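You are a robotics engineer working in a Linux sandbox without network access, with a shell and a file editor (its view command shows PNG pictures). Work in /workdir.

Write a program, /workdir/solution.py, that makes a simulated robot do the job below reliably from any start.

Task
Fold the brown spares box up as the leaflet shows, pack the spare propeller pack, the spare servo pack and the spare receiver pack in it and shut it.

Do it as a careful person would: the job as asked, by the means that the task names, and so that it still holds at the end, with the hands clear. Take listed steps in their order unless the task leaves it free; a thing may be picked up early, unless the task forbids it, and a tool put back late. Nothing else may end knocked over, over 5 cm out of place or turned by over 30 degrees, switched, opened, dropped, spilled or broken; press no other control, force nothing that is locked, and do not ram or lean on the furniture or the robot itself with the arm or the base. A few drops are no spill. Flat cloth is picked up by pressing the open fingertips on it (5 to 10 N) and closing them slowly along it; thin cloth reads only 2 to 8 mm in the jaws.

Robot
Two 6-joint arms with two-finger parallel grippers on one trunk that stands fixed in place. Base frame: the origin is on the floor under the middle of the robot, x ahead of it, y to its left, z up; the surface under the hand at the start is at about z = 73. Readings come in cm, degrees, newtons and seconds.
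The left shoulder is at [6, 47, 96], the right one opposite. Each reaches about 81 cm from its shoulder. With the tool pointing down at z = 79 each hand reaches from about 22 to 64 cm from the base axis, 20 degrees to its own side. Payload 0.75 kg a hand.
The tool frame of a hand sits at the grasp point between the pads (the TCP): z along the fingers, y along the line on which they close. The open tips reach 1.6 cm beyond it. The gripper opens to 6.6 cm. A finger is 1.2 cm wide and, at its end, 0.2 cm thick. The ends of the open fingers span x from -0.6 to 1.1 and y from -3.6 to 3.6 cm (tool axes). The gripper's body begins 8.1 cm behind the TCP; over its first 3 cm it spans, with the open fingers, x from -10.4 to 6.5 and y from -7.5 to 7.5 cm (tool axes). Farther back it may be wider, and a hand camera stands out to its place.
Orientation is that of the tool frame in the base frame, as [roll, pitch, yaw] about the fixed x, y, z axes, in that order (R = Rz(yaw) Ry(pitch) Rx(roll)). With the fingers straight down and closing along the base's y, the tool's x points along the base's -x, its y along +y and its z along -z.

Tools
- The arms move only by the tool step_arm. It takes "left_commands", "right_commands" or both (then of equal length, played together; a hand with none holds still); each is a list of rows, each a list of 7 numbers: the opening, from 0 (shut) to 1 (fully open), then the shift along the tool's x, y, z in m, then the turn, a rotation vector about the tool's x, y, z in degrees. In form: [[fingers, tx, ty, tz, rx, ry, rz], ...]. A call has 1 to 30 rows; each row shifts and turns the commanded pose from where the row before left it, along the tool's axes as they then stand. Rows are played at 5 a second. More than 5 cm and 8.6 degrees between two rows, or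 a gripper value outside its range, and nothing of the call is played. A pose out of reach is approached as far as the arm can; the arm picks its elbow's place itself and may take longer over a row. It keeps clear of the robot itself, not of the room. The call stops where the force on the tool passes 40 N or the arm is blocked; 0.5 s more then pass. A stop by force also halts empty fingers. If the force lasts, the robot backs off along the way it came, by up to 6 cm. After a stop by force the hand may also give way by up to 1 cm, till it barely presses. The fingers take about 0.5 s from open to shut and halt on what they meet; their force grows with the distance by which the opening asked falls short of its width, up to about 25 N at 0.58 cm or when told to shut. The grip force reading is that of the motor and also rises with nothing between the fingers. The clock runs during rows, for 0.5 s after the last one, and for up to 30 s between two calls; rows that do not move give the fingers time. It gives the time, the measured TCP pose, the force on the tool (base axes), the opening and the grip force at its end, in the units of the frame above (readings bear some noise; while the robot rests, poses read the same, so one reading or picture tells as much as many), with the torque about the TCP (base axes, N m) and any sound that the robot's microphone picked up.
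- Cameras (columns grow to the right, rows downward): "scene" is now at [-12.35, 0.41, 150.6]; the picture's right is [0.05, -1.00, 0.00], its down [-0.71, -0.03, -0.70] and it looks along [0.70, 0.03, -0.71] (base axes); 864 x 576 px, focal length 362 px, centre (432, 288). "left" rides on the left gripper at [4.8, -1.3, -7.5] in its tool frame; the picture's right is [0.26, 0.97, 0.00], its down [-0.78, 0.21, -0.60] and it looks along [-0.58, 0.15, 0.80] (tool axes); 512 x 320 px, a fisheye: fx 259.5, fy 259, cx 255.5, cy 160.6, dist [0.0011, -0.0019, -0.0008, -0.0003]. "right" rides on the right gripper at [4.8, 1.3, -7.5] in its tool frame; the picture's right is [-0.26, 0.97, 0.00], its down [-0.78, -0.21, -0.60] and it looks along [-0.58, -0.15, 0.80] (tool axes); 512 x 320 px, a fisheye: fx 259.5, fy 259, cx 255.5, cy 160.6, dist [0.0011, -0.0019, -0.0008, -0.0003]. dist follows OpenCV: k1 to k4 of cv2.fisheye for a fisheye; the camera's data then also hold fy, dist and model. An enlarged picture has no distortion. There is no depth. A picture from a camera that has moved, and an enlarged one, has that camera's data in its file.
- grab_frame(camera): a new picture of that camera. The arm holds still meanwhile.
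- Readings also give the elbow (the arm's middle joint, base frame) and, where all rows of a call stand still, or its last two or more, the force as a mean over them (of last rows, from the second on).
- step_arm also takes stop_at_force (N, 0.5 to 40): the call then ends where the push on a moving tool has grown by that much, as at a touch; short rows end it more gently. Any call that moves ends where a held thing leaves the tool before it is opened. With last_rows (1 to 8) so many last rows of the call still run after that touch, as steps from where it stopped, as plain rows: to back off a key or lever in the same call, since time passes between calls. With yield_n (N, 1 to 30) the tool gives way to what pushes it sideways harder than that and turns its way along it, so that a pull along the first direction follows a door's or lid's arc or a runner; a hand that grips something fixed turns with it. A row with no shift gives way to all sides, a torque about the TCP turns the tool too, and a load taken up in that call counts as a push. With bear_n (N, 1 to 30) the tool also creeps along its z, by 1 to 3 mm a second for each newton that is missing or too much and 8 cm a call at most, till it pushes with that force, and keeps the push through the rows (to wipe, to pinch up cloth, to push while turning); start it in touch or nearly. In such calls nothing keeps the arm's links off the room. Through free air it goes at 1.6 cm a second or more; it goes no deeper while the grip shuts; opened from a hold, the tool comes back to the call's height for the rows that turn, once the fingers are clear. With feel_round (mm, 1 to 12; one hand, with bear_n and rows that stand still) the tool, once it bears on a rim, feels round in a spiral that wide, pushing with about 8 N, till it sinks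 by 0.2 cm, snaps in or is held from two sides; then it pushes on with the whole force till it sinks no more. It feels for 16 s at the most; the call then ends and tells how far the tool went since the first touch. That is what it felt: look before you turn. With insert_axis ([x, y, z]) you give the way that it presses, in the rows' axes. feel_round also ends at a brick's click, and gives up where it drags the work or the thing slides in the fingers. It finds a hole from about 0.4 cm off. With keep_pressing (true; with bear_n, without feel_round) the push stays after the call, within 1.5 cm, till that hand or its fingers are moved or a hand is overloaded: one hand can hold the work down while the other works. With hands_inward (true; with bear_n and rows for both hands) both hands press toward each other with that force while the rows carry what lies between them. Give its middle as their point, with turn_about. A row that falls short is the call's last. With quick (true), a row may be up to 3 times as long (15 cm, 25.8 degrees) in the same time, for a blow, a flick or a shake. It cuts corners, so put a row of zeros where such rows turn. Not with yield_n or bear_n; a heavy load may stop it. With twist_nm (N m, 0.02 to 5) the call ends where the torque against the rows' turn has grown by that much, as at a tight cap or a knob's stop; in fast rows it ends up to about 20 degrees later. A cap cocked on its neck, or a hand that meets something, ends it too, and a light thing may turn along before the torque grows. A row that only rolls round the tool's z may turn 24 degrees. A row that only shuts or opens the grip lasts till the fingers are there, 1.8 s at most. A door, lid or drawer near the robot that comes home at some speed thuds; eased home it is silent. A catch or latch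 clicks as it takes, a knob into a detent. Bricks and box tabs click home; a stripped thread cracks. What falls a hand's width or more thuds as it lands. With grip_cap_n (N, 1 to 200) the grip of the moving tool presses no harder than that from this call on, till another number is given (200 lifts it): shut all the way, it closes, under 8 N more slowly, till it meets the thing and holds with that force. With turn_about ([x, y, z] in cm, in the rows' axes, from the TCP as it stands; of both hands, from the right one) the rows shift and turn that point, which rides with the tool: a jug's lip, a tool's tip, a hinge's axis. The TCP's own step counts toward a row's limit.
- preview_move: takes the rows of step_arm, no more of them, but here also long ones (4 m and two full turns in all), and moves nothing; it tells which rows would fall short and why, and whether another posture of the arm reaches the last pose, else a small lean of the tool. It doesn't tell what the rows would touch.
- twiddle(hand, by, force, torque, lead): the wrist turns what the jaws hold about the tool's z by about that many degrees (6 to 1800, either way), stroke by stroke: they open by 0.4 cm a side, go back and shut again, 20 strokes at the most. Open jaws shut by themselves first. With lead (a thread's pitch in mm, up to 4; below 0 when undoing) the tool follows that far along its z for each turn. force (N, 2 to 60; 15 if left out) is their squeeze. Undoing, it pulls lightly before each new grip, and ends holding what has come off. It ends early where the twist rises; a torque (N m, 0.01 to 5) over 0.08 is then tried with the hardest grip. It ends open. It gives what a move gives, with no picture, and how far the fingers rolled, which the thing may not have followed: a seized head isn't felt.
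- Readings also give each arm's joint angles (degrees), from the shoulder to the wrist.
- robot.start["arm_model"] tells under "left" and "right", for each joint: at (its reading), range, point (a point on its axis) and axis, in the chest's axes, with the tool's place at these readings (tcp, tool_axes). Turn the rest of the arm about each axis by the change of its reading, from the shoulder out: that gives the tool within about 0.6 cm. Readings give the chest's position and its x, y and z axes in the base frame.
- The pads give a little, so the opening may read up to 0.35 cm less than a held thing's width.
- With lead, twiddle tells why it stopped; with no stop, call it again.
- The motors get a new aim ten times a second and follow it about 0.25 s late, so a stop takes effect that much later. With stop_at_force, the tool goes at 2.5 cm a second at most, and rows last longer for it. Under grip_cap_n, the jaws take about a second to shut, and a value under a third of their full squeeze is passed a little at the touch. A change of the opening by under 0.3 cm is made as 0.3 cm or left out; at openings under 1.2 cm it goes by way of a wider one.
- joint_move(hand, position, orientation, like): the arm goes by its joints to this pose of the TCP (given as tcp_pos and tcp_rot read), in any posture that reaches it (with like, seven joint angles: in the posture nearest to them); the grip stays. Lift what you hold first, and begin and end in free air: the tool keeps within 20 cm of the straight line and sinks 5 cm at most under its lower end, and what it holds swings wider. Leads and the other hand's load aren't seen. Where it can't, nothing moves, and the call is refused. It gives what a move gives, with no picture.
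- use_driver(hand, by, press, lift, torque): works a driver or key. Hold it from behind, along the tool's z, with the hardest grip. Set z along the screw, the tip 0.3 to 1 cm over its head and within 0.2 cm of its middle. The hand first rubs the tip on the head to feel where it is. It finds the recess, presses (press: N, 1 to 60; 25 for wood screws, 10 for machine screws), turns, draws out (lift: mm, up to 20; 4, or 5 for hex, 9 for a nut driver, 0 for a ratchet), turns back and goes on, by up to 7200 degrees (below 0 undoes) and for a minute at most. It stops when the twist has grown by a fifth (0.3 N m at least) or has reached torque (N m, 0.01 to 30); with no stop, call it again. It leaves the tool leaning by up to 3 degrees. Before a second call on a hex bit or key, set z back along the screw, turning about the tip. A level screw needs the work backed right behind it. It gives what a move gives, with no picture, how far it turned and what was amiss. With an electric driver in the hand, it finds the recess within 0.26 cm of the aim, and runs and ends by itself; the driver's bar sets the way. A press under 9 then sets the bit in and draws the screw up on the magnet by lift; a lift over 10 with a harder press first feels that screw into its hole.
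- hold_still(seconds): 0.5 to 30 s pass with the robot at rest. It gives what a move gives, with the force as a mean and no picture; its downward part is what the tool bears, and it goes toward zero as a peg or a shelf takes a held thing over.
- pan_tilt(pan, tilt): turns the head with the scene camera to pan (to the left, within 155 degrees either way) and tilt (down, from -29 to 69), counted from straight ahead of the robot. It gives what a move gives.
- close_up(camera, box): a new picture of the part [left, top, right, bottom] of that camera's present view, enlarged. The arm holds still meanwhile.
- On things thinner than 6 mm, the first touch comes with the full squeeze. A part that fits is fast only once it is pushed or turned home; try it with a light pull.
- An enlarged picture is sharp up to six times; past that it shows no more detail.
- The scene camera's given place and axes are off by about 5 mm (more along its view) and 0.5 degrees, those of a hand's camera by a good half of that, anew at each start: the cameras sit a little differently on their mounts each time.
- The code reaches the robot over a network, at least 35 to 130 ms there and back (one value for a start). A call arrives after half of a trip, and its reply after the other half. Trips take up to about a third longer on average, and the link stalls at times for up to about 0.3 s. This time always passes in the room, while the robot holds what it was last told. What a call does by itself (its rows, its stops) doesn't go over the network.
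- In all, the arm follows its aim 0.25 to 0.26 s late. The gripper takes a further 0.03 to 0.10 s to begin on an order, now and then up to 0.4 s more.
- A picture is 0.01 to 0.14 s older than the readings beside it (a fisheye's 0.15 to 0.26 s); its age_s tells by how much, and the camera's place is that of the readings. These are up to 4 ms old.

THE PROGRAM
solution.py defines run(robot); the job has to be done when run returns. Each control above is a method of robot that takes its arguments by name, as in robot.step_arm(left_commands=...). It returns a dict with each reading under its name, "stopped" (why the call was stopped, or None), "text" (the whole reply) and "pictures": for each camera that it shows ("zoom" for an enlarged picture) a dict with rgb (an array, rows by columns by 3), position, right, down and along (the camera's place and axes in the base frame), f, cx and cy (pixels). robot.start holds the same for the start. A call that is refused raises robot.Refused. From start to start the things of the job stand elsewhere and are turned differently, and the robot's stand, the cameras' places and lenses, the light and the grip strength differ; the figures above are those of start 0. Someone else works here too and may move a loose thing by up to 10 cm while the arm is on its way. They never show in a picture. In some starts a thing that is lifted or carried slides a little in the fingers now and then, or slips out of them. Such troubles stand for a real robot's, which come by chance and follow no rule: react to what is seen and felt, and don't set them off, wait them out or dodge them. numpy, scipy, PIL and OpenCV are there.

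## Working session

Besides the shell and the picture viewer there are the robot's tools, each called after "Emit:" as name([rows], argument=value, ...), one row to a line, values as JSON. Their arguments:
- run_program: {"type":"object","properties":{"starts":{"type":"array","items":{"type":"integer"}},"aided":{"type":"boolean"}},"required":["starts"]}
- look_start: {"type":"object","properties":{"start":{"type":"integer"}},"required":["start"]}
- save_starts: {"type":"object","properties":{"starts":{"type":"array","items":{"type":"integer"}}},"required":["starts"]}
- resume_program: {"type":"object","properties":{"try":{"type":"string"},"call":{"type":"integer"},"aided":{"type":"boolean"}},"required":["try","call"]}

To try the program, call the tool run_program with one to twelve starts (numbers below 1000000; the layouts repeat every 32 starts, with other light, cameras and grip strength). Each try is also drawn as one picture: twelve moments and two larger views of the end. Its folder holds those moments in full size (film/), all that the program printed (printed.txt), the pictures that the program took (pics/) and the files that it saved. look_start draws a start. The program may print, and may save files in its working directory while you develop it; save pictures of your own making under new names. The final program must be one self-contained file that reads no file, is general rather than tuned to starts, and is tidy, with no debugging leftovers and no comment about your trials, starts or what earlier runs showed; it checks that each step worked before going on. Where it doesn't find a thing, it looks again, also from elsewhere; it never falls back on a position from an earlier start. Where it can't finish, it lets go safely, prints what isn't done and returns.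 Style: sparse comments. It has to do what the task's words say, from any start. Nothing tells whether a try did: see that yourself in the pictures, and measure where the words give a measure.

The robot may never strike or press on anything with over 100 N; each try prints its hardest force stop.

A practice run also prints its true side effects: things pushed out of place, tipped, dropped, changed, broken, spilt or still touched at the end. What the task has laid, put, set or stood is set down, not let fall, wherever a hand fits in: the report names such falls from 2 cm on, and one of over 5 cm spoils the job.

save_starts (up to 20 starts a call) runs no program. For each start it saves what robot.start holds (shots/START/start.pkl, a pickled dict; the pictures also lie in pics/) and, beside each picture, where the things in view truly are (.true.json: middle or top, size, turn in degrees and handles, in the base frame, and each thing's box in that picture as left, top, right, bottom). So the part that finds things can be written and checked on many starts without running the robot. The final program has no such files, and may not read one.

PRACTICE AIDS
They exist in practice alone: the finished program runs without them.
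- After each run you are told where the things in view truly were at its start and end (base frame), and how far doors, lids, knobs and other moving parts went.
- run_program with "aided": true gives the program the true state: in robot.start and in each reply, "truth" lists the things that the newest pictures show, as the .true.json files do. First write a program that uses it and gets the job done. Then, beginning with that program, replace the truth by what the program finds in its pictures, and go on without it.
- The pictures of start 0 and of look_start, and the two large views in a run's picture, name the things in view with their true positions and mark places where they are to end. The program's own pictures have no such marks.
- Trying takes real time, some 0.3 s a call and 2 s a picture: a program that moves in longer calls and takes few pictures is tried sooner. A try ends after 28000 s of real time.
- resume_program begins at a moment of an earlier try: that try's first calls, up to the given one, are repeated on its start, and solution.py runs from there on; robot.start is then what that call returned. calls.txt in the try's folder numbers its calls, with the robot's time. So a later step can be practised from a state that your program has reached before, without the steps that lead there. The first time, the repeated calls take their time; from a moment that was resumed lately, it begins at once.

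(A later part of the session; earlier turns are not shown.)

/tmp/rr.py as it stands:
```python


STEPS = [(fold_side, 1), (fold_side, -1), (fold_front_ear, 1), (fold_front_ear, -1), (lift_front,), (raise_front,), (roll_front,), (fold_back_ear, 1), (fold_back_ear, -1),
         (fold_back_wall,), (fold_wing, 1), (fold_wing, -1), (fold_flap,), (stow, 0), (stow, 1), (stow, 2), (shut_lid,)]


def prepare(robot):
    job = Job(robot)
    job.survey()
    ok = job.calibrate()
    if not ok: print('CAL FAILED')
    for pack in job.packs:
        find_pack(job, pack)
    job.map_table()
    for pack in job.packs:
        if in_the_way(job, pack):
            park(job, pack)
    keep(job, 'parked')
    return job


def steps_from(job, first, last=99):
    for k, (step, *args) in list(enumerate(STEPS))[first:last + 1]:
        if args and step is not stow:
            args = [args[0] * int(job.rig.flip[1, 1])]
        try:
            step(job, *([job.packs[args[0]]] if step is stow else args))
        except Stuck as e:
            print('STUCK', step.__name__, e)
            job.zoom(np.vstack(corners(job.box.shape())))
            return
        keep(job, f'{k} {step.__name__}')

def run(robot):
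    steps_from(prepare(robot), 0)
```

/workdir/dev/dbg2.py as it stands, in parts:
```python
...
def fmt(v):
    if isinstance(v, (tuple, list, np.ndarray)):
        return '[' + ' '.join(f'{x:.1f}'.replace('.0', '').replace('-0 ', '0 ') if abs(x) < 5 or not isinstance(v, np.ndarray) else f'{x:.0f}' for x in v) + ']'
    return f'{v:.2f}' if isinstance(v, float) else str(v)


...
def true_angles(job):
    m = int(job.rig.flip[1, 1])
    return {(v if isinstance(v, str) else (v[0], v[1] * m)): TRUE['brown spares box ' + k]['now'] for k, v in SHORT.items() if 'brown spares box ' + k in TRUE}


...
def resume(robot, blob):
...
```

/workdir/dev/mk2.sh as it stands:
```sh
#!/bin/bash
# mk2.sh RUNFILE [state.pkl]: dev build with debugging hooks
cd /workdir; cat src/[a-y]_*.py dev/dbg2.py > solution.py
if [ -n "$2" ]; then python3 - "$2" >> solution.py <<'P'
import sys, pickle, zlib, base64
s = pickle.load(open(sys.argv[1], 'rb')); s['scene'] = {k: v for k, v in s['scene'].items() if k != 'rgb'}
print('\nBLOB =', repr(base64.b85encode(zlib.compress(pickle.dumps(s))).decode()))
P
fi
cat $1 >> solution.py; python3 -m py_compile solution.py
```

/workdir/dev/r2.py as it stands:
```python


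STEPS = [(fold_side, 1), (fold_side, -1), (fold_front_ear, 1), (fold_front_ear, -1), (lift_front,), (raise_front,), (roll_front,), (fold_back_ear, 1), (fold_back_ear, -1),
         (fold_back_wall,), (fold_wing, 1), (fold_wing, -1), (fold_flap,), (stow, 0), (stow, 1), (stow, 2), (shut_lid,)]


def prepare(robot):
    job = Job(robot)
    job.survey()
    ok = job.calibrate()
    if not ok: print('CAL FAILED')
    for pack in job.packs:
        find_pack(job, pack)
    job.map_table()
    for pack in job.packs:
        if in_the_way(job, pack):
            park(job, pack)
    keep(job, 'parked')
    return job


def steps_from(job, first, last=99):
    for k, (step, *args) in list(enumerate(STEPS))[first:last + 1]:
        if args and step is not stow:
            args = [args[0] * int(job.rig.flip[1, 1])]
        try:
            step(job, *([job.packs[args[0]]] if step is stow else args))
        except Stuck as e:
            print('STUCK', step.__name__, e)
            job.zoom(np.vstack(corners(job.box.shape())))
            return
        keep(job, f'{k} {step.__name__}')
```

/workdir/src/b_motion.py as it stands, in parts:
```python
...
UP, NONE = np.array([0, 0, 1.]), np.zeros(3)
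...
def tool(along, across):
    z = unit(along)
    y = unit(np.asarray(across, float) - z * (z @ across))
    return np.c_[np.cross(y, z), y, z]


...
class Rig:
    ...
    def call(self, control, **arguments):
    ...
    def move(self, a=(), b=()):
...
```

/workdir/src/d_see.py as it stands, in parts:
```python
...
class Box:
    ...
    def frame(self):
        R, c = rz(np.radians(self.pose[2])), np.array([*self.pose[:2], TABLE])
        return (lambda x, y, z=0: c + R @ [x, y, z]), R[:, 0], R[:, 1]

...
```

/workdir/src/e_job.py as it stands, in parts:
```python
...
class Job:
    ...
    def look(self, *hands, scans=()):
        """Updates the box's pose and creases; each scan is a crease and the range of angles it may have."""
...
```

Emit:
run_program(starts=[1,17,28,6], aided=true)

```text
start 1: the program ran to its end; ended at 599 s after 386 calls; force stops 0; side effects: none; picture: runs/071_start1/film.png
truly, at the start (base frame, cm): brown spares box middle [43.8, 7.8, 73.1], turned -174.0 degrees; spare propeller pack middle [42.7, -34.8, 73.9], turned -165.0 degrees; brown spares box inside top [43.8, 7.6, 73.3], turned -174.0 degrees; spare servo pack middle [37.0, 32.9, 74.0], turned 39.0 degrees; spare receiver pack middle [47.3, 41.4, 74.0], turned 45.0 degrees; brown spares box inner wall middle [42.1, 24.6, 73.1], turned to 0.0 degrees (shut 90.0, open 0.0); brown spares box wall top middle [42.4, 22.0, 73.1], turned to -0.0 degrees (shut 90.0, open 0.0); brown spares box front wall middle [42.6, 19.3, 73.1], turned to -0.0 degrees (shut 90.0, open 0.0); brown spares box left front ear middle [53.6, 20.6, 73.1], turned to -0.0 degrees (shut 90.0, open 0.0); brown spares box right front ear middle [31.7, 18.4, 73.1], turned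 to -0.0 degrees (shut 90.0, open 0.0); brown spares box right back ear middle [34.0, -4.7, 73.1], turned to 0.0 degrees (shut 90.0, open 0.0); brown spares box left side middle [54.8, 8.9, 73.1], turned to 0.0 degrees (shut 90.0, open 0.0); brown spares box right side middle [32.8, 6.7, 73.1], turned to 0.0 degrees (shut 90.0, open 0.0); brown spares box right lid wing middle [36.1, -15.9, 73.1], turned to 0.0 degrees (shut 90.0, open 0.0); brown spares box back wall middle [44.9, -3.7, 73.1], turned to -0.0 degrees (shut 90.0, open 0.0); brown spares box lid middle [46.0, -14.6, 73.1], turned to 0.0 degrees (shut 90.0, open 0.0)
truly, at the end (base frame, cm): brown spares box middle [37.0, 3.4, 73.2], turned 172.0 degrees; spare propeller pack middle [50.1, -37.2, 73.9], turned -165.0 degrees; brown spares box inside top [37.0, 3.2, 73.3], turned 172.0 degrees; spare servo pack middle [37.0, 32.9, 74.0], turned 39.0 degrees; spare receiver pack middle [47.3, 41.4, 74.0], turned 45.0 degrees; brown spares box lid flap middle [33.3, -23.9, 86.7], turned to -8.3 degrees (shut 90.0, open 0.0); brown spares box right lid wing middle [24.3, -15.2, 79.6], turned to 0.4 degrees (shut 90.0, open 0.0); brown spares box lid middle [34.3, -16.4, 79.3], turned to 46.4 degrees (shut 90.0, open 0.0); brown spares box left lid wing middle [44.2, -17.9, 79.6], turned to 0.2 degrees (shut 90.0, open 0.0); brown spares box right front ear middle [32.5, 12.9, 75.6], turned to 89.6 degrees (shut 90.0, open 0.0); brown spares box wall top middle [38.2, 12.1, 77.9], turned to 77.5 degrees (shut 90.0, open 0.0); brown spares box front wall middle [38.2, 12.5, 75.5], turned to 89.5 degrees (shut 90.0, open 0.0); brown spares box inner wall middle [38.1, 11.8, 75.7], turned to 101.4 degrees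 (shut 90.0, open 0.0); brown spares box right back ear middle [29.3, -5.8, 75.6], turned to 61.8 degrees (shut 90.0, open 0.0)
truly, parts that move: brown spares box inner wall turns from 90 (shut) to 0 (open) degrees: 0 at the start, 0 to 110.4 on the way, 101.4 at the end; brown spares box wall top turns from 90 (shut) to 0 (open) degrees: -0 at the start, -0 to 91 on the way, 77.5 at the end; brown spares box front wall turns from 90 (shut) to 0 (open) degrees: -0 at the start, -0 to 90.6 on the way, 89.5 at the end; brown spares box left front ear turns from 90 (shut) to 0 (open) degrees: -0 at the start, -70.8 to 159.9 on the way, 89.6 at the end; brown spares box right front ear turns from 90 (shut) to 0 (open) degrees: -0 at the start, -63.7 to 136 on the way, 89.6 at the end; brown spares box right back ear turns from 90 (shut) to 0 (open) degrees: 0 at the start, -63.6 to 124.4 on the way, 61.8 at the end; brown spares box left side turns from 90 (shut) to 0 (open) degrees: 0 at the start, 0 to 159 on the way, 90.5 at the end; brown spares box right side turns from 90 (shut) to 0 (open) degrees: 0 at the start, 0 to 156.6 on the way, 88.7 at the end
0.5] 
 196   133 [6.6 2.3] [14 -6 2.7] [0.4 0.8 -0.5] 
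 209 pressed 6.59 2.29 [5.9 1.3] 11 [0.4 0.5 1] [8 -3.3 13] ls=159 lfe=-71 lbe=-71
 213 look 38.6,3.1,182 e[0.1 0 -0.2] q0.79 ls=91 lfe=-35 lbe=-35(+29)
== 1 fold_side @213
 218 look 38.6,3.1,182 e[0.1 0 -0.2] q0.80 lbe=-35(+32)
 220 drag [-2.8 0.2 0.5] [6 -0.2 4.3] [1.1 -1 1.2] [8 1.9 10] 
 222 look 37.0,2.6,181 e[0.1 0.1 0.4] q0.69 
 225 look 37.0,2.6,181 e[0.1 0.1 0.3] q0.70 
 230 look 37.2,2.8,182 e[0.1 0 -0.5] q0.63 rfe=-30(+2)
 233 ear 0.20 [-0.4 1.5 -1.2] [-28 137] rfe=136
 237 look 37.1,2.8,182 e[0 0 -0.3] q0.83 rfe=70
== 2 fold_front_ear @238
 246 look 37.3,3.0,182 e[0.1 0 -0.3] q0.72 lfe=-35 rbe=-30(+2)
 250 ear 0.18 [-7 8 1.4] [-34 160] lfe=160
 254 look 37.2,3.0,182 e[0 0 -0.2] q0.79 lfe=92 rbe=-30
== 3 fold_front_ear @255
 266 front lift -0.09 -19.12 3.50 [-1.7 12 2.9] top=24 iw=23
 270 look 37.4,3.2,182 e[0.1 0.1 -0.3] q0.79 top=7(+4) iw=6(-4)
== 4 lift_front @270
 275 look 37.4,3.2,182 e[0.1 0.1 -0.2] q0.81 lbe=-35(+37)
 281 scoop 0.13 0.20 [2.3 -4.2 0.2] rs=84 fw=20 top=18 iw=16
 284 raised 0.18 [-3.6 8 -1.1] rfe=89 fw=87 top=6 iw=4 bw=4
 288 look 37.5,3.5,182 e[0.1 0.1 0] q0.75 rs=86(-2) rfe=83(-10) fw=45(-2)
== 5 raise_front @288
 293 look 37.5,3.5,182 e[0.1 0.1 -0] q0.68 rfe=83(-6) lbe=-35(+40)
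 303 pinched 1.65 [-3.5 6 1.4] rs=90 rfe=90 fw=90 top=76 iw=90
 309 pressed 28 0 0.84 [-1.2 3.7 29] 1.32 
 312 look 37.7,3.6,182 e[0.1 0.1 -0.2] q0.81 rs=90(-2) rfe=90(-5) fw=90 top=73(+4) iw=106(-7)
== 6 roll_front @312
 315 look 37.7,3.6,182 e[0.1 0.1 -0.2] q0.81 top=73
 318 look 36.6,2.0,180 e[0.1 0.1 -0] q0.76 
 320 look 36.6,1.9,180 e[0.1 0 0] q0.79 top=74(-4)
 323 look 36.6,1.9,180 e[0.1 0 0.1] q0.81 top=74(-8)
 327 look 36.6,1.7,180 e[0.1 0 -0.1] q0.61 top=74(-12) rbe=-30(+2)
 330 ear 0.18 [-3.5 -6 2.5] [-28 125] rbe=124
 334 look 36.7,1.7,180 e[0.1 0.1 0.2] q0.82 rbe=60
== 7 fold_back_ear @334
 336 look 36.6,1.7,180 e[0 0.1 0.2] q0.83 top=74(-15) iw=105(-4)
 343 look 36.7,1.7,180 e[0.2 0.1 -0] q0.80 lbe=-35
 347 ear 0.18 [-6 -5 1.9] [-35 160] lbe=159
 351 look 36.6,1.7,181 e[0 0.1 -0.5] q0.82 lbe=91
== 8 fold_back_ear @351
 359 look 37.0,3.6,172 e[0 0.1 0.3] q0.75 
 363 look 37.0,3.5,172 e[0 0 0.3] q0.73 ls=90(-3) top=76(-25)
  >>368  heard: click, click
 369 lid 0.18 [0.2 -0.9 -6] top=80 iw=101 lid=51 flap=-6
 371 up 0.20 [-8 -15 -8] lid=100 flap=-27
 385 look 36.9,3.5,172 e[-0.1 0.1 0.3] q0.53 iw=101 bw=-1(+31) lid=46(-40) flap=-8(+8)
STUCK fold_back_wall the box was lost from sight

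start 17: the program ran to its end; ended at 595 s after 377 calls; force stops 0; side effects: none; picture: runs/071_start17/film.png
truly, at the start (base frame, cm): brown spares box middle [34.9, -1.7, 73.1], turned -172.0 degrees; spare propeller pack middle [54.8, -49.2, 73.9], turned -14.0 degrees; brown spares box inside top [34.9, -1.9, 73.3], turned -172.0 degrees; spare servo pack middle [27.7, 23.3, 74.0], turned -120.0 degrees; spare receiver pack middle [50.0, 26.5, 74.0], turned -169.0 degrees; brown spares box back wall middle [36.4, -13.1, 73.1], turned to -0.0 degrees (shut 90.0, open 0.0); brown spares box right back ear middle [25.5, -14.5, 73.1], turned to 0.0 degrees (shut 90.0, open 0.0); brown spares box lid middle [37.8, -24.0, 73.1], turned to 0.0 degrees (shut 90.0, open 0.0); brown spares box right lid wing middle [27.9, -25.7, 73.1], turned to 0.0 degrees (shut 90.0, open 0.0); brown spares box right side middle [23.9, -3.2, 73.1], turned to 0.0 degrees (shut 90.0, open 0.0); brown spares box left back ear middle [47.3, -11.6, 73.1], turned to 0.0 degrees (shut 90.0, open 0.0); brown spares box wall top middle [33.0, 12.4, 73.1], turned to -0.0 degrees (shut 90.0, open 0.0); brown spares box front wall middle [33.3, 9.7, 73.1], turned to -0.0 degrees (shut 90.0, open 0.0); brown spares box inner wall middle [32.6, 15.0, 73.1], turned to 0.0 degrees (shut 90.0, open 0.0); brown spares box left lid wing middle [47.8, -23.0, 73.1], turned to 0.0 degrees (shut 90.0, open 0.0); brown spares box left side middle [45.8, -0.3, 73.1], turned to 0.0 degrees (shut 90.0, open 0.0)
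truly, at the end (base frame, cm): brown spares box middle [37.3, 3.4, 73.2], turned 172.0 degrees; spare propeller pack middle [54.8, -49.2, 73.9], turned -14.0 degrees; brown spares box inside top [37.2, 3.2, 73.3], turned 172.0 degrees; spare servo pack middle [28.2, 27.1, 74.0], turned -1.0 degrees; spare receiver pack middle [50.0, 26.5, 74.0], turned -169.0 degrees; brown spares box lid flap middle [33.3, -24.5, 86.0], turned to -7.8 degrees (shut 90.0, open 0.0); brown spares box right lid wing middle [24.4, -15.4, 79.2], turned to 0.4 degrees (shut 90.0, open 0.0); brown spares box lid middle [34.4, -16.6, 79.0], turned to 43.6 degrees (shut 90.0, open 0.0); brown spares box left lid wing middle [44.3, -18.3, 79.2], turned to 0.4 degrees (shut 90.0, open 0.0); brown spares box right front ear middle [32.8, 13.0, 75.6], turned to 89.6 degrees (shut 90.0, open 0.0); brown spares box wall top middle [38.5, 12.2, 77.9], turned to 78.2 degrees (shut 90.0, open 0.0); brown spares box front wall middle [38.6, 12.5, 75.5], turned to 89.5 degrees (shut 90.0, open 0.0); brown spares box inner wall middle [38.5, 11.8, 75.7], turned to 100.7 degrees (shut 90.0, open 0.0)
truly, parts that move: brown spares box back wall turns from 90 (shut) to 0 (open) degrees: -0 at the start, -1.2 to 4.4 on the way, -1.2 at the end; brown spares box right back ear turns from 90 (shut) to 0 (open) degrees: 0 at the start, -57.5 to 135.6 on the way, 72.5 at the end; brown spares box lid turns from 90 (shut) to 0 (open) degrees: 0 at the start, -7.1 to 95.2 on the way, 43.6 at the end; brown spares box right lid wing turns from 90 (shut) to 0 (open) degrees: 0 at the start, 0 to 0.5 on the way, 0.4 at the end; brown spares box right side turns from 90 (shut) to 0 (open) degrees: 0 at the start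, 0 to 155.1 on the way, 88.8 at the end; brown spares box left back ear turns from 90 (shut) to 0 (open) degrees: 0 at the start, -70.6 to 157.9 on the way, 90.7 at the end; brown spares box wall top turns from 90 (shut) to 0 (open) degrees: -0 at the start, -0 to 81 on the way, 78.2 at the end; brown spares box front wall turns from 90 (shut) to 0 (open) degrees: -0 at the start, -0 to 90.6 on the way, 89.5 at the end
.46 [5.7 1.5] 11 [0.4 0.6 1] [10 -4.8 12] ls=159 lfe=-71 lbe=-71
 207 look 37.8,3.1,182 e[-0.2 -0.1 0.8] q0.84 ls=91 lfe=-34 lbe=-34(+28)
== 1 fold_side @207
 212 look 37.8,3.1,182 e[-0.2 -0.1 0.7] q0.80 lbe=-34(+32)
 214 drag [2.6 0.6 1.8] [2.3 3.6 11] [0.6 0.6 1.9] [8 3.2 9] 
 216 look 37.1,2.6,180 e[-0.2 -0 0.5] q0.73 
 224 look 37.2,2.8,180 e[-0.3 -0 0.5] q0.71 rfe=-30
 227 ear 0.18 [0 1.8 1] [-29 136] rfe=136
 231 look 37.2,2.7,181 e[-0.2 -0.1 0.6] q0.83 rfe=70
== 2 fold_front_ear @232
 235 look 37.3,2.7,180 e[-0.1 -0.1 0.4] q0.66 
 240 look 37.4,2.9,181 e[-0.2 -0 0.6] q0.84 lfe=-34
 244 ear 0.18 [-5 6 2.5] [-34 160] lfe=159
 248 look 37.3,2.9,181 e[-0.2 0 -0.1] q0.81 lfe=92
== 3 fold_front_ear @249
 254 look 37.3,2.9,181 e[-0.3 -0.1 0.8] q0.71 
 260 front lift 0.01 -19.23 3.91 [-0.3 11 0.9] top=35 iw=15
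 264 look 37.5,3.2,181 e[-0.2 -0 -0.2] q0.83 top=13
== 4 lift_front @264
 275 scoop 0.28 0.18 [2.7 -4.2 -0.2] rs=85 fw=19 top=26 iw=9
 278 raised 0.18 [-3.4 8 -0.6] rfe=89 fw=86 top=11 iw=-1 bw=4
 282 look 37.6,3.4,181 e[-0.2 -0.1 -0.1] q0.76 rs=87(-2) rfe=83(-10) fw=44(-3) iw=3(+4) lbe=-34(+36)
== 5 raise_front @282
 287 look 37.5,3.4,181 e[-0.3 -0.1 -0.1] q0.71 rfe=83 lbe=-34(+40)
 294 pinched 0.82 [-0.4 4 3.8] rs=90 rfe=90 fw=90 top=69 iw=111
 300 pressed 28 0 0.84 [0.1 3.3 29] 1.42 
 303 look 37.8,3.5,180 e[-0.2 -0 0.2] q0.83 rs=90(-2) rfe=90(-5) fw=90(-2) top=76 iw=103(-4)
== 6 roll_front @303
 306 look 37.8,3.5,180 e[-0.2 -0 0.2] q0.84 top=76(-3)
 309 look 36.4,1.8,180 e[-0.3 -0.1 0.7] q0.78 
 311 look 36.4,1.8,180 e[-0.2 -0.1 0.7] q0.81 top=76(-6)
 314 look 36.4,1.8,180 e[-0.2 -0.1 0.7] q0.83 top=76(-10)
 318 look 36.4,1.7,180 e[-0.2 -0.1 0.6] q0.64 top=77(-15) rbe=-30
 321 ear 0.18 [-2.8 -6 2.2] [-31 136] rbe=135
 325 look 36.4,1.6,180 e[-0.2 -0.1 -0.1] q0.82 rbe=69(+2)
== 7 fold_back_ear @325
 327 look 36.3,1.6,180 e[-0.3 -0.1 -0.1] q0.83 top=77(-19)
 330 look 36.3,1.6,180 e[-0.3 -0.1 -0] q0.82 iw=102
 334 look 36.4,1.6,180 e[-0.2 -0.1 -0.2] q0.84 lbe=-34
 338 ear 0.18 [-9 -10 2.1] [-35 160] lbe=158
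 342 look 36.3,1.6,180 e[-0.3 -0.1 -0] q0.76 fw=90(-5) top=78(-23) lbe=91
== 8 fold_back_ear @342
 344 look 36.3,1.6,180 e[-0.3 -0.1 -0.1] q0.81 fw=90 iw=101(+2)
 350 look 36.9,3.4,172 e[-0.3 -0.1 0.4] q0.76 
  >>358  heard: click, click
 360 lid 0.18 [0.6 -0.6 -6] lid=47 flap=-5
 362 up 0.19 [-9 -16 -8] lid=95 flap=-26
 376 look 37.0,3.4,172 e[-0.3 0 0.3] q0.59 rbe=72 bw=-1 lid=44(-40) flap=-8(+8)
STUCK fold_back_wall the box was lost from sight

start 28: the program ran to its end; ended at 191 s after 133 calls; force stops 0; side effects: none; picture: runs/071_start28/film.png
truly, at the start (base frame, cm): brown spares box middle [43.6, -8.4, 73.1], turned 4.0 degrees; spare propeller pack middle [41.6, -42.0, 73.9], turned 112.0 degrees; brown spares box inside top [43.5, -8.3, 73.3], turned 4.0 degrees; spare servo pack middle [43.3, 33.5, 74.0], turned -15.0 degrees; spare receiver pack middle [29.5, 31.4, 74.0], turned 178.0 degrees; brown spares box lid middle [41.8, 14.0, 73.1], turned to 0.0 degrees (shut 90.0, open 0.0); brown spares box left lid wing middle [31.8, 13.6, 73.1], turned to 0.0 degrees (shut 90.0, open 0.0); brown spares box lid flap middle [41.0, 24.5, 73.1], turned to 0.0 degrees (shut 90.0, open 0.0); brown spares box back wall middle [42.7, 3.1, 73.1], turned to -0.0 degrees (shut 90.0, open 0.0); brown spares box right lid wing middle [51.8, 15.1, 73.1], turned to 0.0 degrees (shut 90.0, open 0.0); brown spares box left back ear middle [31.7, 2.2, 73.1], turned to 0.0 degrees (shut 90.0, open 0.0); brown spares box right back ear middle [53.6, 3.8, 73.1], turned to 0.0 degrees (shut 90.0, open 0.0); brown spares box left side middle [32.6, -9.3, 73.1], turned to 0.0 degrees (shut 90.0, open 0.0); brown spares box left front ear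 middle [33.5, -21.0, 73.1], turned to -0.0 degrees (shut 90.0, open 0.0); brown spares box front wall middle [44.4, -19.9, 73.1], turned to -0.0 degrees (shut 90.0, open 0.0); brown spares box wall top middle [44.7, -22.6, 73.1], turned to -0.0 degrees (shut 90.0, open 0.0)
truly, at the end (base frame, cm): brown spares box middle [36.8, -3.0, 73.1], turned -1.0 degrees; spare propeller pack middle [41.6, -42.0, 73.9], turned 112.0 degrees; brown spares box inside top [36.8, -2.8, 73.3], turned -1.0 degrees; spare servo pack middle [55.8, 32.1, 74.0], turned -90.0 degrees; spare receiver pack middle [47.8, 34.9, 74.0], turned -180.0 degrees; brown spares box right side middle [47.8, -3.2, 73.3], turned to 3.3 degrees (shut 90.0, open 0.0); brown spares box right front ear middle [47.5, -14.9, 73.3], turned to 0.2 degrees (shut 90.0, open 0.0); brown spares box back wall middle [37.0, 8.6, 73.2], turned to 0.0 degrees (shut 90.0, open 0.0); brown spares box right back ear middle [48.0, 8.3, 73.3], turned to 0.3 degrees (shut 90.0, open 0.0); brown spares box front wall middle [36.5, -14.5, 73.2], turned to 0.2 degrees (shut 90.0, open 0.0); brown spares box left side middle [25.8, -2.7, 73.2], turned to 0.2 degrees (shut 90.0, open 0.0); brown spares box left back ear middle [26.1, 8.8, 73.2], turned to 0.3 degrees (shut 90.0, open 0.0); brown spares box wall top middle [36.5, -17.2, 73.2], turned to -0.0 degrees (shut 90.0, open 0.0); brown spares box inner wall middle [36.4, -19.8, 73.2], turned to -0.0 degrees (shut 90.0, open 0.0); brown spares box lid middle [37.3, 19.6, 73.2], turned to -0.1 degrees (shut 90.0, open 0.0); brown spares box right lid wing middle [47.3, 19.7, 73.2], turned to 0.4 degrees (shut 90.0, open 0.0)
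truly, parts that move: brown spares box lid turns from 90 (shut) to 0 (open) degrees: 0 at the start, -0.1 to 0 on the way, -0.1 at the end; brown spares box left lid wing turns from 90 (shut) to 0 (open) degrees: 0 at the start, 0 to 0.2 on the way, 0.2 at the end; brown spares box lid flap turns from 90 (shut) to 0 (open) degrees: 0 at the start, 0 to 0.2 on the way, 0.2 at the end; brown spares box back wall turns from 90 (shut) to 0 (open) degrees: -0 at the start, -0 to 0.1 on the way, 0 at the end; brown spares box right lid wing turns from 90 (shut) to 0 (open) degrees: 0 at the start, 0 to 0.4 on the way, 0.4 at the end; brown spares box left back ear turns from 90 (shut) to 0 (open) degrees: 0 at the start, 0 to 0.3 on the way, 0.3 at the end; brown spares box right back ear turns from 90 (shut) to 0 (open) degrees: 0 at the start, 0 to 0.3 on the way, 0.3 at the end; brown spares box left side turns from 90 (shut) to 0 (open) degrees: 0 at the start, 0 to 0.2 on the way, 0.2 at the end
 7 look 44.8,8.2,175 e[1.2 -0.2 -0.7] q0.96 
 66 look 43.8,8.2,176 e[0.2 -0.2 -0.4] q0.96 
 76 grip servo 4.29 [-0.6 0.4 4.6] 
 78 set 4.29 [-7 -2.5 9] [-0.2 -0.2 0.3] 
 88 grip receiver 4.29 [-1.1 -0.5 3.7] 
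 90 set 4.29 [1.1 -0.2 3] [-0 -0.1 -0] 
== parked @94
 101 drag [-2.7 -1.7 2.9] [6 1 9] [0.7 -1.1 1.3] [4.8 4.2 8] 
 103 look 38.5,3.4,178 e[0.2 -0.2 -0.1] q0.95 
 110 drag [-1 -0.4 3.1] [7 1 10] [-0.6 -0.3 1.3] [4 4 6] 
 112 look 37.2,2.7,180 e[0.3 -0.2 -0.4] q0.95 
 122 edge 0.19 [13.1 0.3] [22 -6 -0.5] [-10 -0.2 21] 
 128 lift 6:[22,-4.5] 10:[12,1.2] 15:[19.2,-5.8] 19:[18.5,-5.3] 21:[5.9,-6.6] 3.88 0.18 [2.9 -0.6 -0.5] ls=3
 132 look 37.1,2.8,181 e[0.3 -0.2 0.2] q0.95 ls=3
STUCK fold_side the side stays flat

start 6: the program ran to its end; ended at 137 s after 110 calls; force stops 0; side effects: none; picture: runs/071_start6/film.png
truly, at the start (base frame, cm): brown spares box middle [43.1, 7.1, 73.1], turned 164.0 degrees; spare propeller pack middle [47.2, -44.8, 73.9], turned -28.0 degrees; brown spares box inside top [43.1, 6.9, 73.3], turned 164.0 degrees; spare servo pack middle [66.7, 30.4, 74.0], turned 92.0 degrees; spare receiver pack middle [45.7, 32.5, 74.0], turned 8.0 degrees; brown spares box lid middle [37.0, -14.6, 73.1], turned to 0.0 degrees (shut 90.0, open 0.0); brown spares box inner wall middle [47.7, 23.3, 73.1], turned to 0.0 degrees (shut 90.0, open 0.0); brown spares box wall top middle [47.0, 20.8, 73.1], turned to -0.0 degrees (shut 90.0, open 0.0); brown spares box right front ear middle [35.8, 21.4, 73.1], turned to -0.0 degrees (shut 90.0, open 0.0); brown spares box left lid wing middle [46.6, -17.6, 73.1], turned to 0.0 degrees (shut 90.0, open 0.0); brown spares box front wall middle [46.3, 18.2, 73.1], turned to -0.0 degrees (shut 90.0, open 0.0); brown spares box back wall middle [40.0, -4.0, 73.1], turned to -0.0 degrees (shut 90.0, open 0.0); brown spares box lid flap middle [34.1, -24.7, 73.1], turned to 0.0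 degrees (shut 90.0, open 0.0); brown spares box right lid wing middle [27.3, -12.2, 73.1], turned to 0.0 degrees (shut 90.0, open 0.0); brown spares box left back ear middle [50.6, -7.0, 73.1], turned to 0.0 degrees (shut 90.0, open 0.0); brown spares box right back ear middle [29.4, -1.0, 73.1], turned to 0.0 degrees (shut 90.0, open 0.0)
truly, at the end (base frame, cm): brown spares box middle [44.5, 3.6, 73.1], turned 177.0 degrees; spare propeller pack middle [47.2, -44.8, 73.9], turned -28.0 degrees; brown spares box inside top [44.5, 3.4, 73.3], turned 177.0 degrees; spare servo pack middle [66.7, 30.4, 74.0], turned 92.0 degrees; spare receiver pack middle [45.7, 32.5, 74.0], turned 8.0 degrees; brown spares box right side middle [33.5, 4.1, 73.2], turned to 0.2 degrees (shut 90.0, open 0.0); brown spares box back wall middle [43.9, -8.0, 73.1], turned to 0.0 degrees (shut 90.0, open 0.0); brown spares box right front ear middle [34.1, 15.8, 73.2], turned to 0.0 degrees (shut 90.0, open 0.0); brown spares box right back ear middle [32.9, -7.3, 73.2], turned to 0.2 degrees (shut 90.0, open 0.0); brown spares box left side middle [55.5, 3.0, 73.2], turned to 0.3 degrees (shut 90.0, open 0.0); brown spares box front wall middle [45.1, 15.1, 73.2], turned to 0.3 degrees (shut 90.0, open 0.0); brown spares box left back ear middle [54.9, -8.5, 73.2], turned to 0.1 degrees (shut 90.0, open 0.0); brown spares box wall top middle [45.2, 17.8, 73.2], turned to -0.0 degrees (shut 90.0, open 0.0); brown spares box inner wall middle [45.4, 20.4, 73.2], turned to -0.0 degrees (shut 90.0, open 0.0); brown spares box lid middle [43.4, -18.9, 73.1], turned to -0.0 degrees (shut 90.0, open 0.0); brown spares box right lid wing middle [33.3, -18.8, 73.2], turned to 0.5 degrees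 (shut 90.0, open 0.0)
truly, parts that move: brown spares box lid turns from 90 (shut) to 0 (open) degrees: 0 at the start, -0.1 to 0.1 on the way, -0 at the end; brown spares box inner wall turns from 90 (shut) to 0 (open) degrees: 0 at the start, 0 to 0 on the way, -0 at the end; brown spares box wall top turns from 90 (shut) to 0 (open) degrees: -0 at the start, -0 to -0 on the way, -0 at the end; brown spares box right front ear turns from 90 (shut) to 0 (open) degrees: -0 at the start, -0 to -0 on the way, 0 at the end; brown spares box left lid wing turns from 90 (shut) to 0 (open) degrees: 0 at the start, 0 to 0.7 on the way, 0.7 at the end; brown spares box front wall turns from 90 (shut) to 0 (open) degrees: -0 at the start, -0 to 0.4 on the way, 0.3 at the end; brown spares box back wall turns from 90 (shut) to 0 (open) degrees: -0 at the start, -0 to 0.1 on the way, 0 at the end; brown spares box lid flap turns from 90 (shut) to 0 (open) degrees: 0 at the start, 0 to 0.5 on the way, 0.5 at the end
 8 look 44.0,6.6,164 e[0.9 -0.5 0.4] q0.96 
 67 look 43.0,7.4,164 e[-0.1 0.3 0.4] q0.96 
== parked @71
 78 drag [8 4.5 1] [-1.2 8 10] [-1.5 3 3] [-10 1.4 19] 
 80 look 44.3,3.9,175 e[-0.1 0.3 0.3] q0.95 
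 87 drag [-1.1 -1.1 1.2] [8 1 8] [-2.3 4.5 3.2] [-10 1.2 18] 
 89 look 44.2,3.6,178 e[-0.1 0.3 -0.1] q0.96 
 99 edge 0.09 [13.4 0.1] [-14 -1.2 6] [14 1.4 18] 
 105 lift 1:[12.9,-1.9] 3:[14.4,0.5] 7:[13,0.2] 13:[15.7,4.8] 45:[-0.2,-0.2] 3.55 3.82 [-3.1 -0.8 -0.4] 
 109 look 44.5,3.9,177 e[-0 0.3 0.4] q0.95 rs=0
STUCK fold_side the side stays flat
```

```bash
cd /workdir; sed -n 7,30p runs/071_start1/printed.txt; echo; sed -n 7,30p runs/071_start17/printed.txt; cat dev/back.py | sed -n '/def back_wall/,/^def wing/p'
```

```text
 92 look 43.5,6.2,181 e[0.1 0 0.4] q0.95 
 102 edge -0.06 [13.1 -0] [-17 2.2 8] [11 -2.4 24] 
 109 lift 2:[15.1,0.9] 6:[17.5,3.1] 9:[16.7,4.1] 13:[14.7,1.8] 19:[14.2,2] 26:[15.4,4] -0.06 3.23 [0.6 -0 -0.7] rs=25
 113 look 43.8,6.4,181 e[0.2 0 0.1] q0.96 rs=7
 118   30 [12.7 1] [-16 5 -5] [1.5 -0.1 -0.6] 
 119   60 [12.1 2.2] [-18 8 -0.7] [1.6 -0.2 -0.6] 
 120   105 [7.9 3.2] [-9 2.4 5] [1.9 -0.2 -0.5] 
 121   133 [6.3 2.4] [-6 0.1 6] [1.8 -0.1 -0.5] 
 133 pressed 6.25 2.43 [5.7 1.8] 10 [0.6 0.6 0.6] [-2.3 -2.2 19] rs=148 rfe=-30 rbe=-30
 137 look 44.1,6.7,181 e[0.1 0.1 -0.3] q0.76 rs=86(-2) rfe=-12 rbe=-12(-2)
 141   105 [7 3.3] [-6 1.7 2.3] [0.1 0.2 -0.6] 
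 142   133 [5.9 2.3] [-7 3.7 8] [0.1 0.2 -0.6] 
 153 pressed 5.91 2.28 [5.4 1.5] 9 [0.4 0.6 0.8] [2.5 -2.9 13] rs=157 rfe=-64 rbe=-64
 157 look 44.1,6.9,181 e[0 -0 -0.2] q0.69 rs=91(-2) rfe=-30 rbe=-30(-2)
== 0 fold_side @157
 164 drag [-4.4 -0.4 0.5] [6 1.7 7] [1.4 -2.5 1.1] [7 2.8 11] 
 166 look 38.2,3.1,180 e[0 0.1 0.1] q0.77 
 176 edge -0.02 [13.1 0] [15 -1 -2] [-8 1.7 17] 
 184 lift 2:[18.9,-3.8] 6:[15.2,-1.8] 10:[13,-0.7] 15:[20,-4.6] 18:[17.5,-2.4] 21:[17.8,-3.2] 22:[6.5,-6.1] 3.49 1.71 [8 -5 -0.1] ls=4
 188 look 38.5,2.8,182 e[0 0.1 -0.4] q0.77 ls=4
 193   30 [13.2 1.5] [19 -0.7 -3.7] [0.3 0.5 -0.5] 
 194   60 [10.3 3] [10 0.1 -1.1] [0.5 0.6 -0.5] 
 195   105 [6.9 2.5] [12 -5 -0.8] [0.5 0.6 -0.5] 
 196   133 [6.6 2.3] [14 -6 2.7] [0.4 0.8 -0.5] 

 98 drag [1.2 0.3 1.1] [-10 1.2 16] [3.3 -4.6 1.4] [-6 -7 12] 
 100 look 42.4,2.1,183 e[-0.2 -0 0.7] q0.94 
 107 drag [-2.5 -1.5 1.2] [-9 -0.4 16] [2.3 -2 1.7] [-3.4 -6 9] 
 109 look 43.3,2.5,181 e[-0.1 0 0.5] q0.94 
 119 edge 0.10 [13.1 0.1] [-16 -2.5 6] [12 1.4 20] 
 126 lift 4:[15.3,-2.6] 7:[15.6,1] 11:[15.9,3.5] 16:[15.8,4.5] 20:[15.6,4.2] 26:[14.7,3.6] -0.03 3.01 [0.1 -0 -0] rs=26
 130 look 43.5,2.7,181 e[-0.2 -0.1 0.3] q0.96 rs=7(+2)
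 135   30 [12.8 1.1] [-16 6 -3.6] [0.4 -0 -0.5] 
 136   60 [12.2 2.2] [-17 7 0.4] [0.9 -0.2 -0.4] 
 137   105 [7.7 3.5] [-8 2.7 5] [1.2 -0.4 -0.3] 
 138   133 [6.3 2.4] [-8 1.6 8] [1.2 -0.4 -0.3] 
 150 pressed 6.24 2.36 [5.7 1.5] 10 [0.5 0.6 0.8] [-1.7 -3.8 17] rs=155 rfe=-58 rbe=-58
 154 look 43.8,2.9,181 e[-0.2 -0 -0.1] q0.76 rs=89 rfe=-30 rbe=-30(-2)
== 0 fold_side @154
 161 drag [-2.1 0.4 1.6] [8 -1.2 8] [-0.5 -0.3 1.9] [8 0.5 10] 
 163 look 38.0,2.6,180 e[-0.3 -0.1 -0.1] q0.79 
 173 edge 0.10 [13.3 0.1] [8 5 3.6] [-10 2.1 19] 
 178 lift 5:[21.4,-5.2] 11:[18,-3.5] 18:[18.6,-5.2] 22:[16.5,-3.5] 0.02 -0.39 [-0 0.9 -0.2] ls=22
 182 look 37.9,2.9,181 e[-0.3 -0.1 0.1] q0.82 ls=6
 187   30 [13 1.5] [17 -0.4 -4.7] [-1 0.4 -0] 
 188   60 [10.2 3] [12 -2.1 -1.2] [-1 0.4 -0] 
 189   105 [6.9 2.7] [12 -5 -1.9] [-1 0.5 -0] 
 190   133 [6.5 2.5] [12 -6 1.9] [-1 0.5 -0] 
 203 pressed 6.44 2.46 [5.7 1.5] 11 [0.4 0.6 1] [10 -4.8 12] ls=159 lfe=-71 lbe=-71
def back_wall(rig):
    A, B = rig.A, rig.B
    P, ex, ey = frame()
    R = tool(-ey * tan(35) - UP, -ey)

    def under(y, z, gap=6.6, **more):
        return dict(tip=P(0, y, z), R=R, finger=-1, grip=gap / 6.6, **more)

    def held(b, back=0, gap=0, **more):
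        d, n = lid_axes(ex, ey, b)
        d2, n2 = lid_axes(ex, ey, min(b, 55 + b / 3))
        return dict(tip=P(0, 9.17, .15) + d * (23.3 + back), R=tool(-d2, n2), grip=gap / 6.6, **more)
    rig.jump(B, P(0, 36.3, 8), R, -1)
    rig.move([], [under(36.3, .9, speed=6), dict(rows=1)])
    flat, S = dict(tip=A.tip, R=A.R), spin(ex, 16)
    rig.move([dict(force=0 * UP), dict(tip=P(0, -9.3) + S @ (A.tip - P(0, -9.3)), R=S @ A.R), dict(rows=1)])
    hsnap(rig, B, 'pitched')
    rig.move([], [under(32.8, .9, speed=5)])

    def lifted(b, gap):
        sn, cs = sincos(b)
        return under(9.17 + 23.3 * cs, 23.3 * sn, gap, speed=8)
    rig.move([dict(rows=2), dict(flat, rows=6), dict(force=-5 * UP)], [lifted(b, 6.6) for b in (10, 20)])
    hsnap(rig, B, 'b20')
    rig.move([], [lifted(b, g) for b, g in ((30, 5), (40, 3), (50, 1.5))] + [held(55), dict(rows=3)])
    hsnap(rig, B, f'gap {B.gap}')
    for part in ((65, 75, 85, 93, 102),):
        rig.move([], [held(b, force=2 * lid_axes(ex, ey, b)[0]) for b in part] + [dict(rows=1)])
        snap(rig, f'{part[-1]} {B.felt.round()}', P(0, 14, 14))
    rig.move([], [dict(rows=15)] + [held(b, force=0 * UP) for b in (90, 78, 65, 52, 44)] + [held(42, 0, 4), held(42, 6, 4)])
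    snap(rig, 'back wall', P(0, 14, 14))


def wings(rig, which=(1, -1), top=156):
```

```bash
cd /workdir
cat > /tmp/x3.py <<'E'
def run(robot):
    job = resume(robot, BLOB)
    rig, box = job.rig, job.box
    A, B = rig.hands
    P, ex, ey = box.frame()
    def at(y, z, **more):
        return dict(tip=P(0, y, z), R=tool(-UP, -ey), **more)
    rig.move([at(-8.7, 8, grip=0), at(-8.7, 5.2, speed=3), dict(force=-5 * UP), dict(rows=1)])
    for f in (10, 14, 18, 22, 25):
        rig.move([dict(force=-f * UP), dict(rows=3)])
        rig.call('grab_frame', camera='left')
        t = true_angles(job); print(f, fmt(A.felt), fmt(A.at - P(0, 0)), t['front'], t['top'], t['inner'])
        if rig.clicks: break
    rig.move([dict(force=NONE), at(-8.7, 10)])
    job.look(A)
E
cat dev/r2.py /tmp/x3.py > /tmp/rr.py; dev/mk2.sh /tmp/rr.py runs/071_start1/state_312.pkl
```

```text
(no output)
```

Emit:
resume_program(try="071_start1", call=312, aided=true)

```text
start 1: the program ran to its end; ended at 481 s after 12 calls; force stops 0; side effects: none; picture: runs/072_start1/film.png
truly, at the start (base frame, cm): brown spares box middle [43.8, 7.8, 73.1], turned -174.0 degrees; spare propeller pack middle [42.7, -34.8, 73.9], turned -165.0 degrees; brown spares box inside top [43.8, 7.6, 73.3], turned -174.0 degrees; spare servo pack middle [37.0, 32.9, 74.0], turned 39.0 degrees; spare receiver pack middle [47.3, 41.4, 74.0], turned 45.0 degrees; brown spares box inner wall middle [42.1, 24.6, 73.1], turned to 0.0 degrees (shut 90.0, open 0.0); brown spares box wall top middle [42.4, 22.0, 73.1], turned to -0.0 degrees (shut 90.0, open 0.0); brown spares box front wall middle [42.6, 19.3, 73.1], turned to -0.0 degrees (shut 90.0, open 0.0); brown spares box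 left front ear middle [53.6, 20.6, 73.1], turned to -0.0 degrees (shut 90.0, open 0.0); brown spares box right front ear middle [31.7, 18.4, 73.1], turned to -0.0 degrees (shut 90.0, open 0.0); brown spares box right back ear middle [34.0, -4.7, 73.1], turned to 0.0 degrees (shut 90.0, open 0.0); brown spares box left side middle [54.8, 8.9, 73.1], turned to 0.0 degrees (shut 90.0, open 0.0); brown spares box right side middle [32.8, 6.7, 73.1], turned to 0.0 degrees (shut 90.0, open 0.0); brown spares box right lid wing middle [36.1, -15.9, 73.1], turned to 0.0 degrees (shut 90.0, open 0.0); brown spares box back wall middle [44.9, -3.7, 73.1], turned to -0.0 degrees (shut 90.0, open 0.0); brown spares box lid middle [46.0, -14.6, 73.1], turned to 0.0 degrees (shut 90.0, open 0.0)
truly, at the end (base frame, cm): brown spares box middle [37.6, 3.5, 73.2], turned -178.0 degrees; spare propeller pack middle [50.1, -37.2, 73.9], turned -165.0 degrees; brown spares box inside top [37.6, 3.3, 73.3], turned -178.0 degrees; spare servo pack middle [37.0, 32.9, 74.0], turned 39.0 degrees; spare receiver pack middle [47.3, 41.4, 74.0], turned 45.0 degrees; brown spares box wall top middle [37.3, 12.4, 77.9], turned to 80.5 degrees (shut 90.0, open 0.0); brown spares box inner wall middle [37.4, 12.0, 75.6], turned to 98.5 degrees (shut 90.0, open 0.0); brown spares box front wall middle [37.3, 12.7, 75.5], turned to 89.5 degrees (shut 90.0, open 0.0); brown spares box right front ear middle [31.6, 12.1, 75.5], turned to 89.6 degrees (shut 90.0, open 0.0); brown spares box back wall middle [38.0, -8.0, 73.2], turned to -0.1 degrees (shut 90.0, open 0.0); brown spares box right back ear middle [28.1, -8.0, 75.5], turned to -29.5 degrees (shut 90.0, open 0.0); brown spares box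 left back ear middle [48.1, -7.1, 75.5], turned to -34.7 degrees (shut 90.0, open 0.0); brown spares box left side middle [46.3, 3.8, 75.5], turned to 90.7 degrees (shut 90.0, open 0.0); brown spares box right side middle [29.0, 3.2, 75.5], turned to 90.3 degrees (shut 90.0, open 0.0); brown spares box lid middle [38.4, -19.0, 73.1], turned to 0.1 degrees (shut 90.0, open 0.0); brown spares box right lid wing middle [28.4, -19.7, 73.2], turned to 0.4 degrees (shut 90.0, open 0.0)
truly, parts that move: brown spares box inner wall turns from 90 (shut) to 0 (open) degrees: 0 at the start, 0 to 110.4 on the way, 98.5 at the end; brown spares box wall top turns from 90 (shut) to 0 (open) degrees: -0 at the start, -0 to 91 on the way, 80.5 at the end; brown spares box front wall turns from 90 (shut) to 0 (open) degrees: -0 at the start, -0 to 90.6 on the way, 89.5 at the end; brown spares box left front ear turns from 90 (shut) to 0 (open) degrees: -0 at the start, -70.8 to 159.9 on the way, 89.6 at the end; brown spares box right front ear turns from 90 (shut) to 0 (open) degrees: -0 at the start, -63.7 to 136 on the way, 89.6 at the end; brown spares box right back ear turns from 90 (shut) to 0 (open) degrees: 0 at the start, -63.6 to 0.1 on the way, -29.5 at the end; brown spares box left side turns from 90 (shut) to 0 (open) degrees: 0 at the start, 0 to 159 on the way, 90.7 at the end; brown spares box right side turns from 90 (shut) to 0 (open) degrees: 0 at the start, 0 to 156.6 on the way, 90.3 at the end
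10 [-2.2 2.3 11] [-0.3 9 4.8] 89.6 76.8 102.1
14 [-0.3 0.2 15] [-0.3 9 4.8] 89.5 78.8 100.2
18 [-1.1 1.6 18] [-0.3 9 4.8] 89.5 80.5 98.5
  >>320  heard: click, click
22 [1.7 -2.1 25] [-0.3 9 4.8] 89.6 80.5 98.5
 324 look 37.7,3.6,182 e[0.1 0.1 -0.2] q0.79 rs=90(-2) ls=91 rfe=90(-5) lfe=90(+2) fw=90 top=80(-7) iw=98 rbe=-30(-2) lbe=-35(+40)
```

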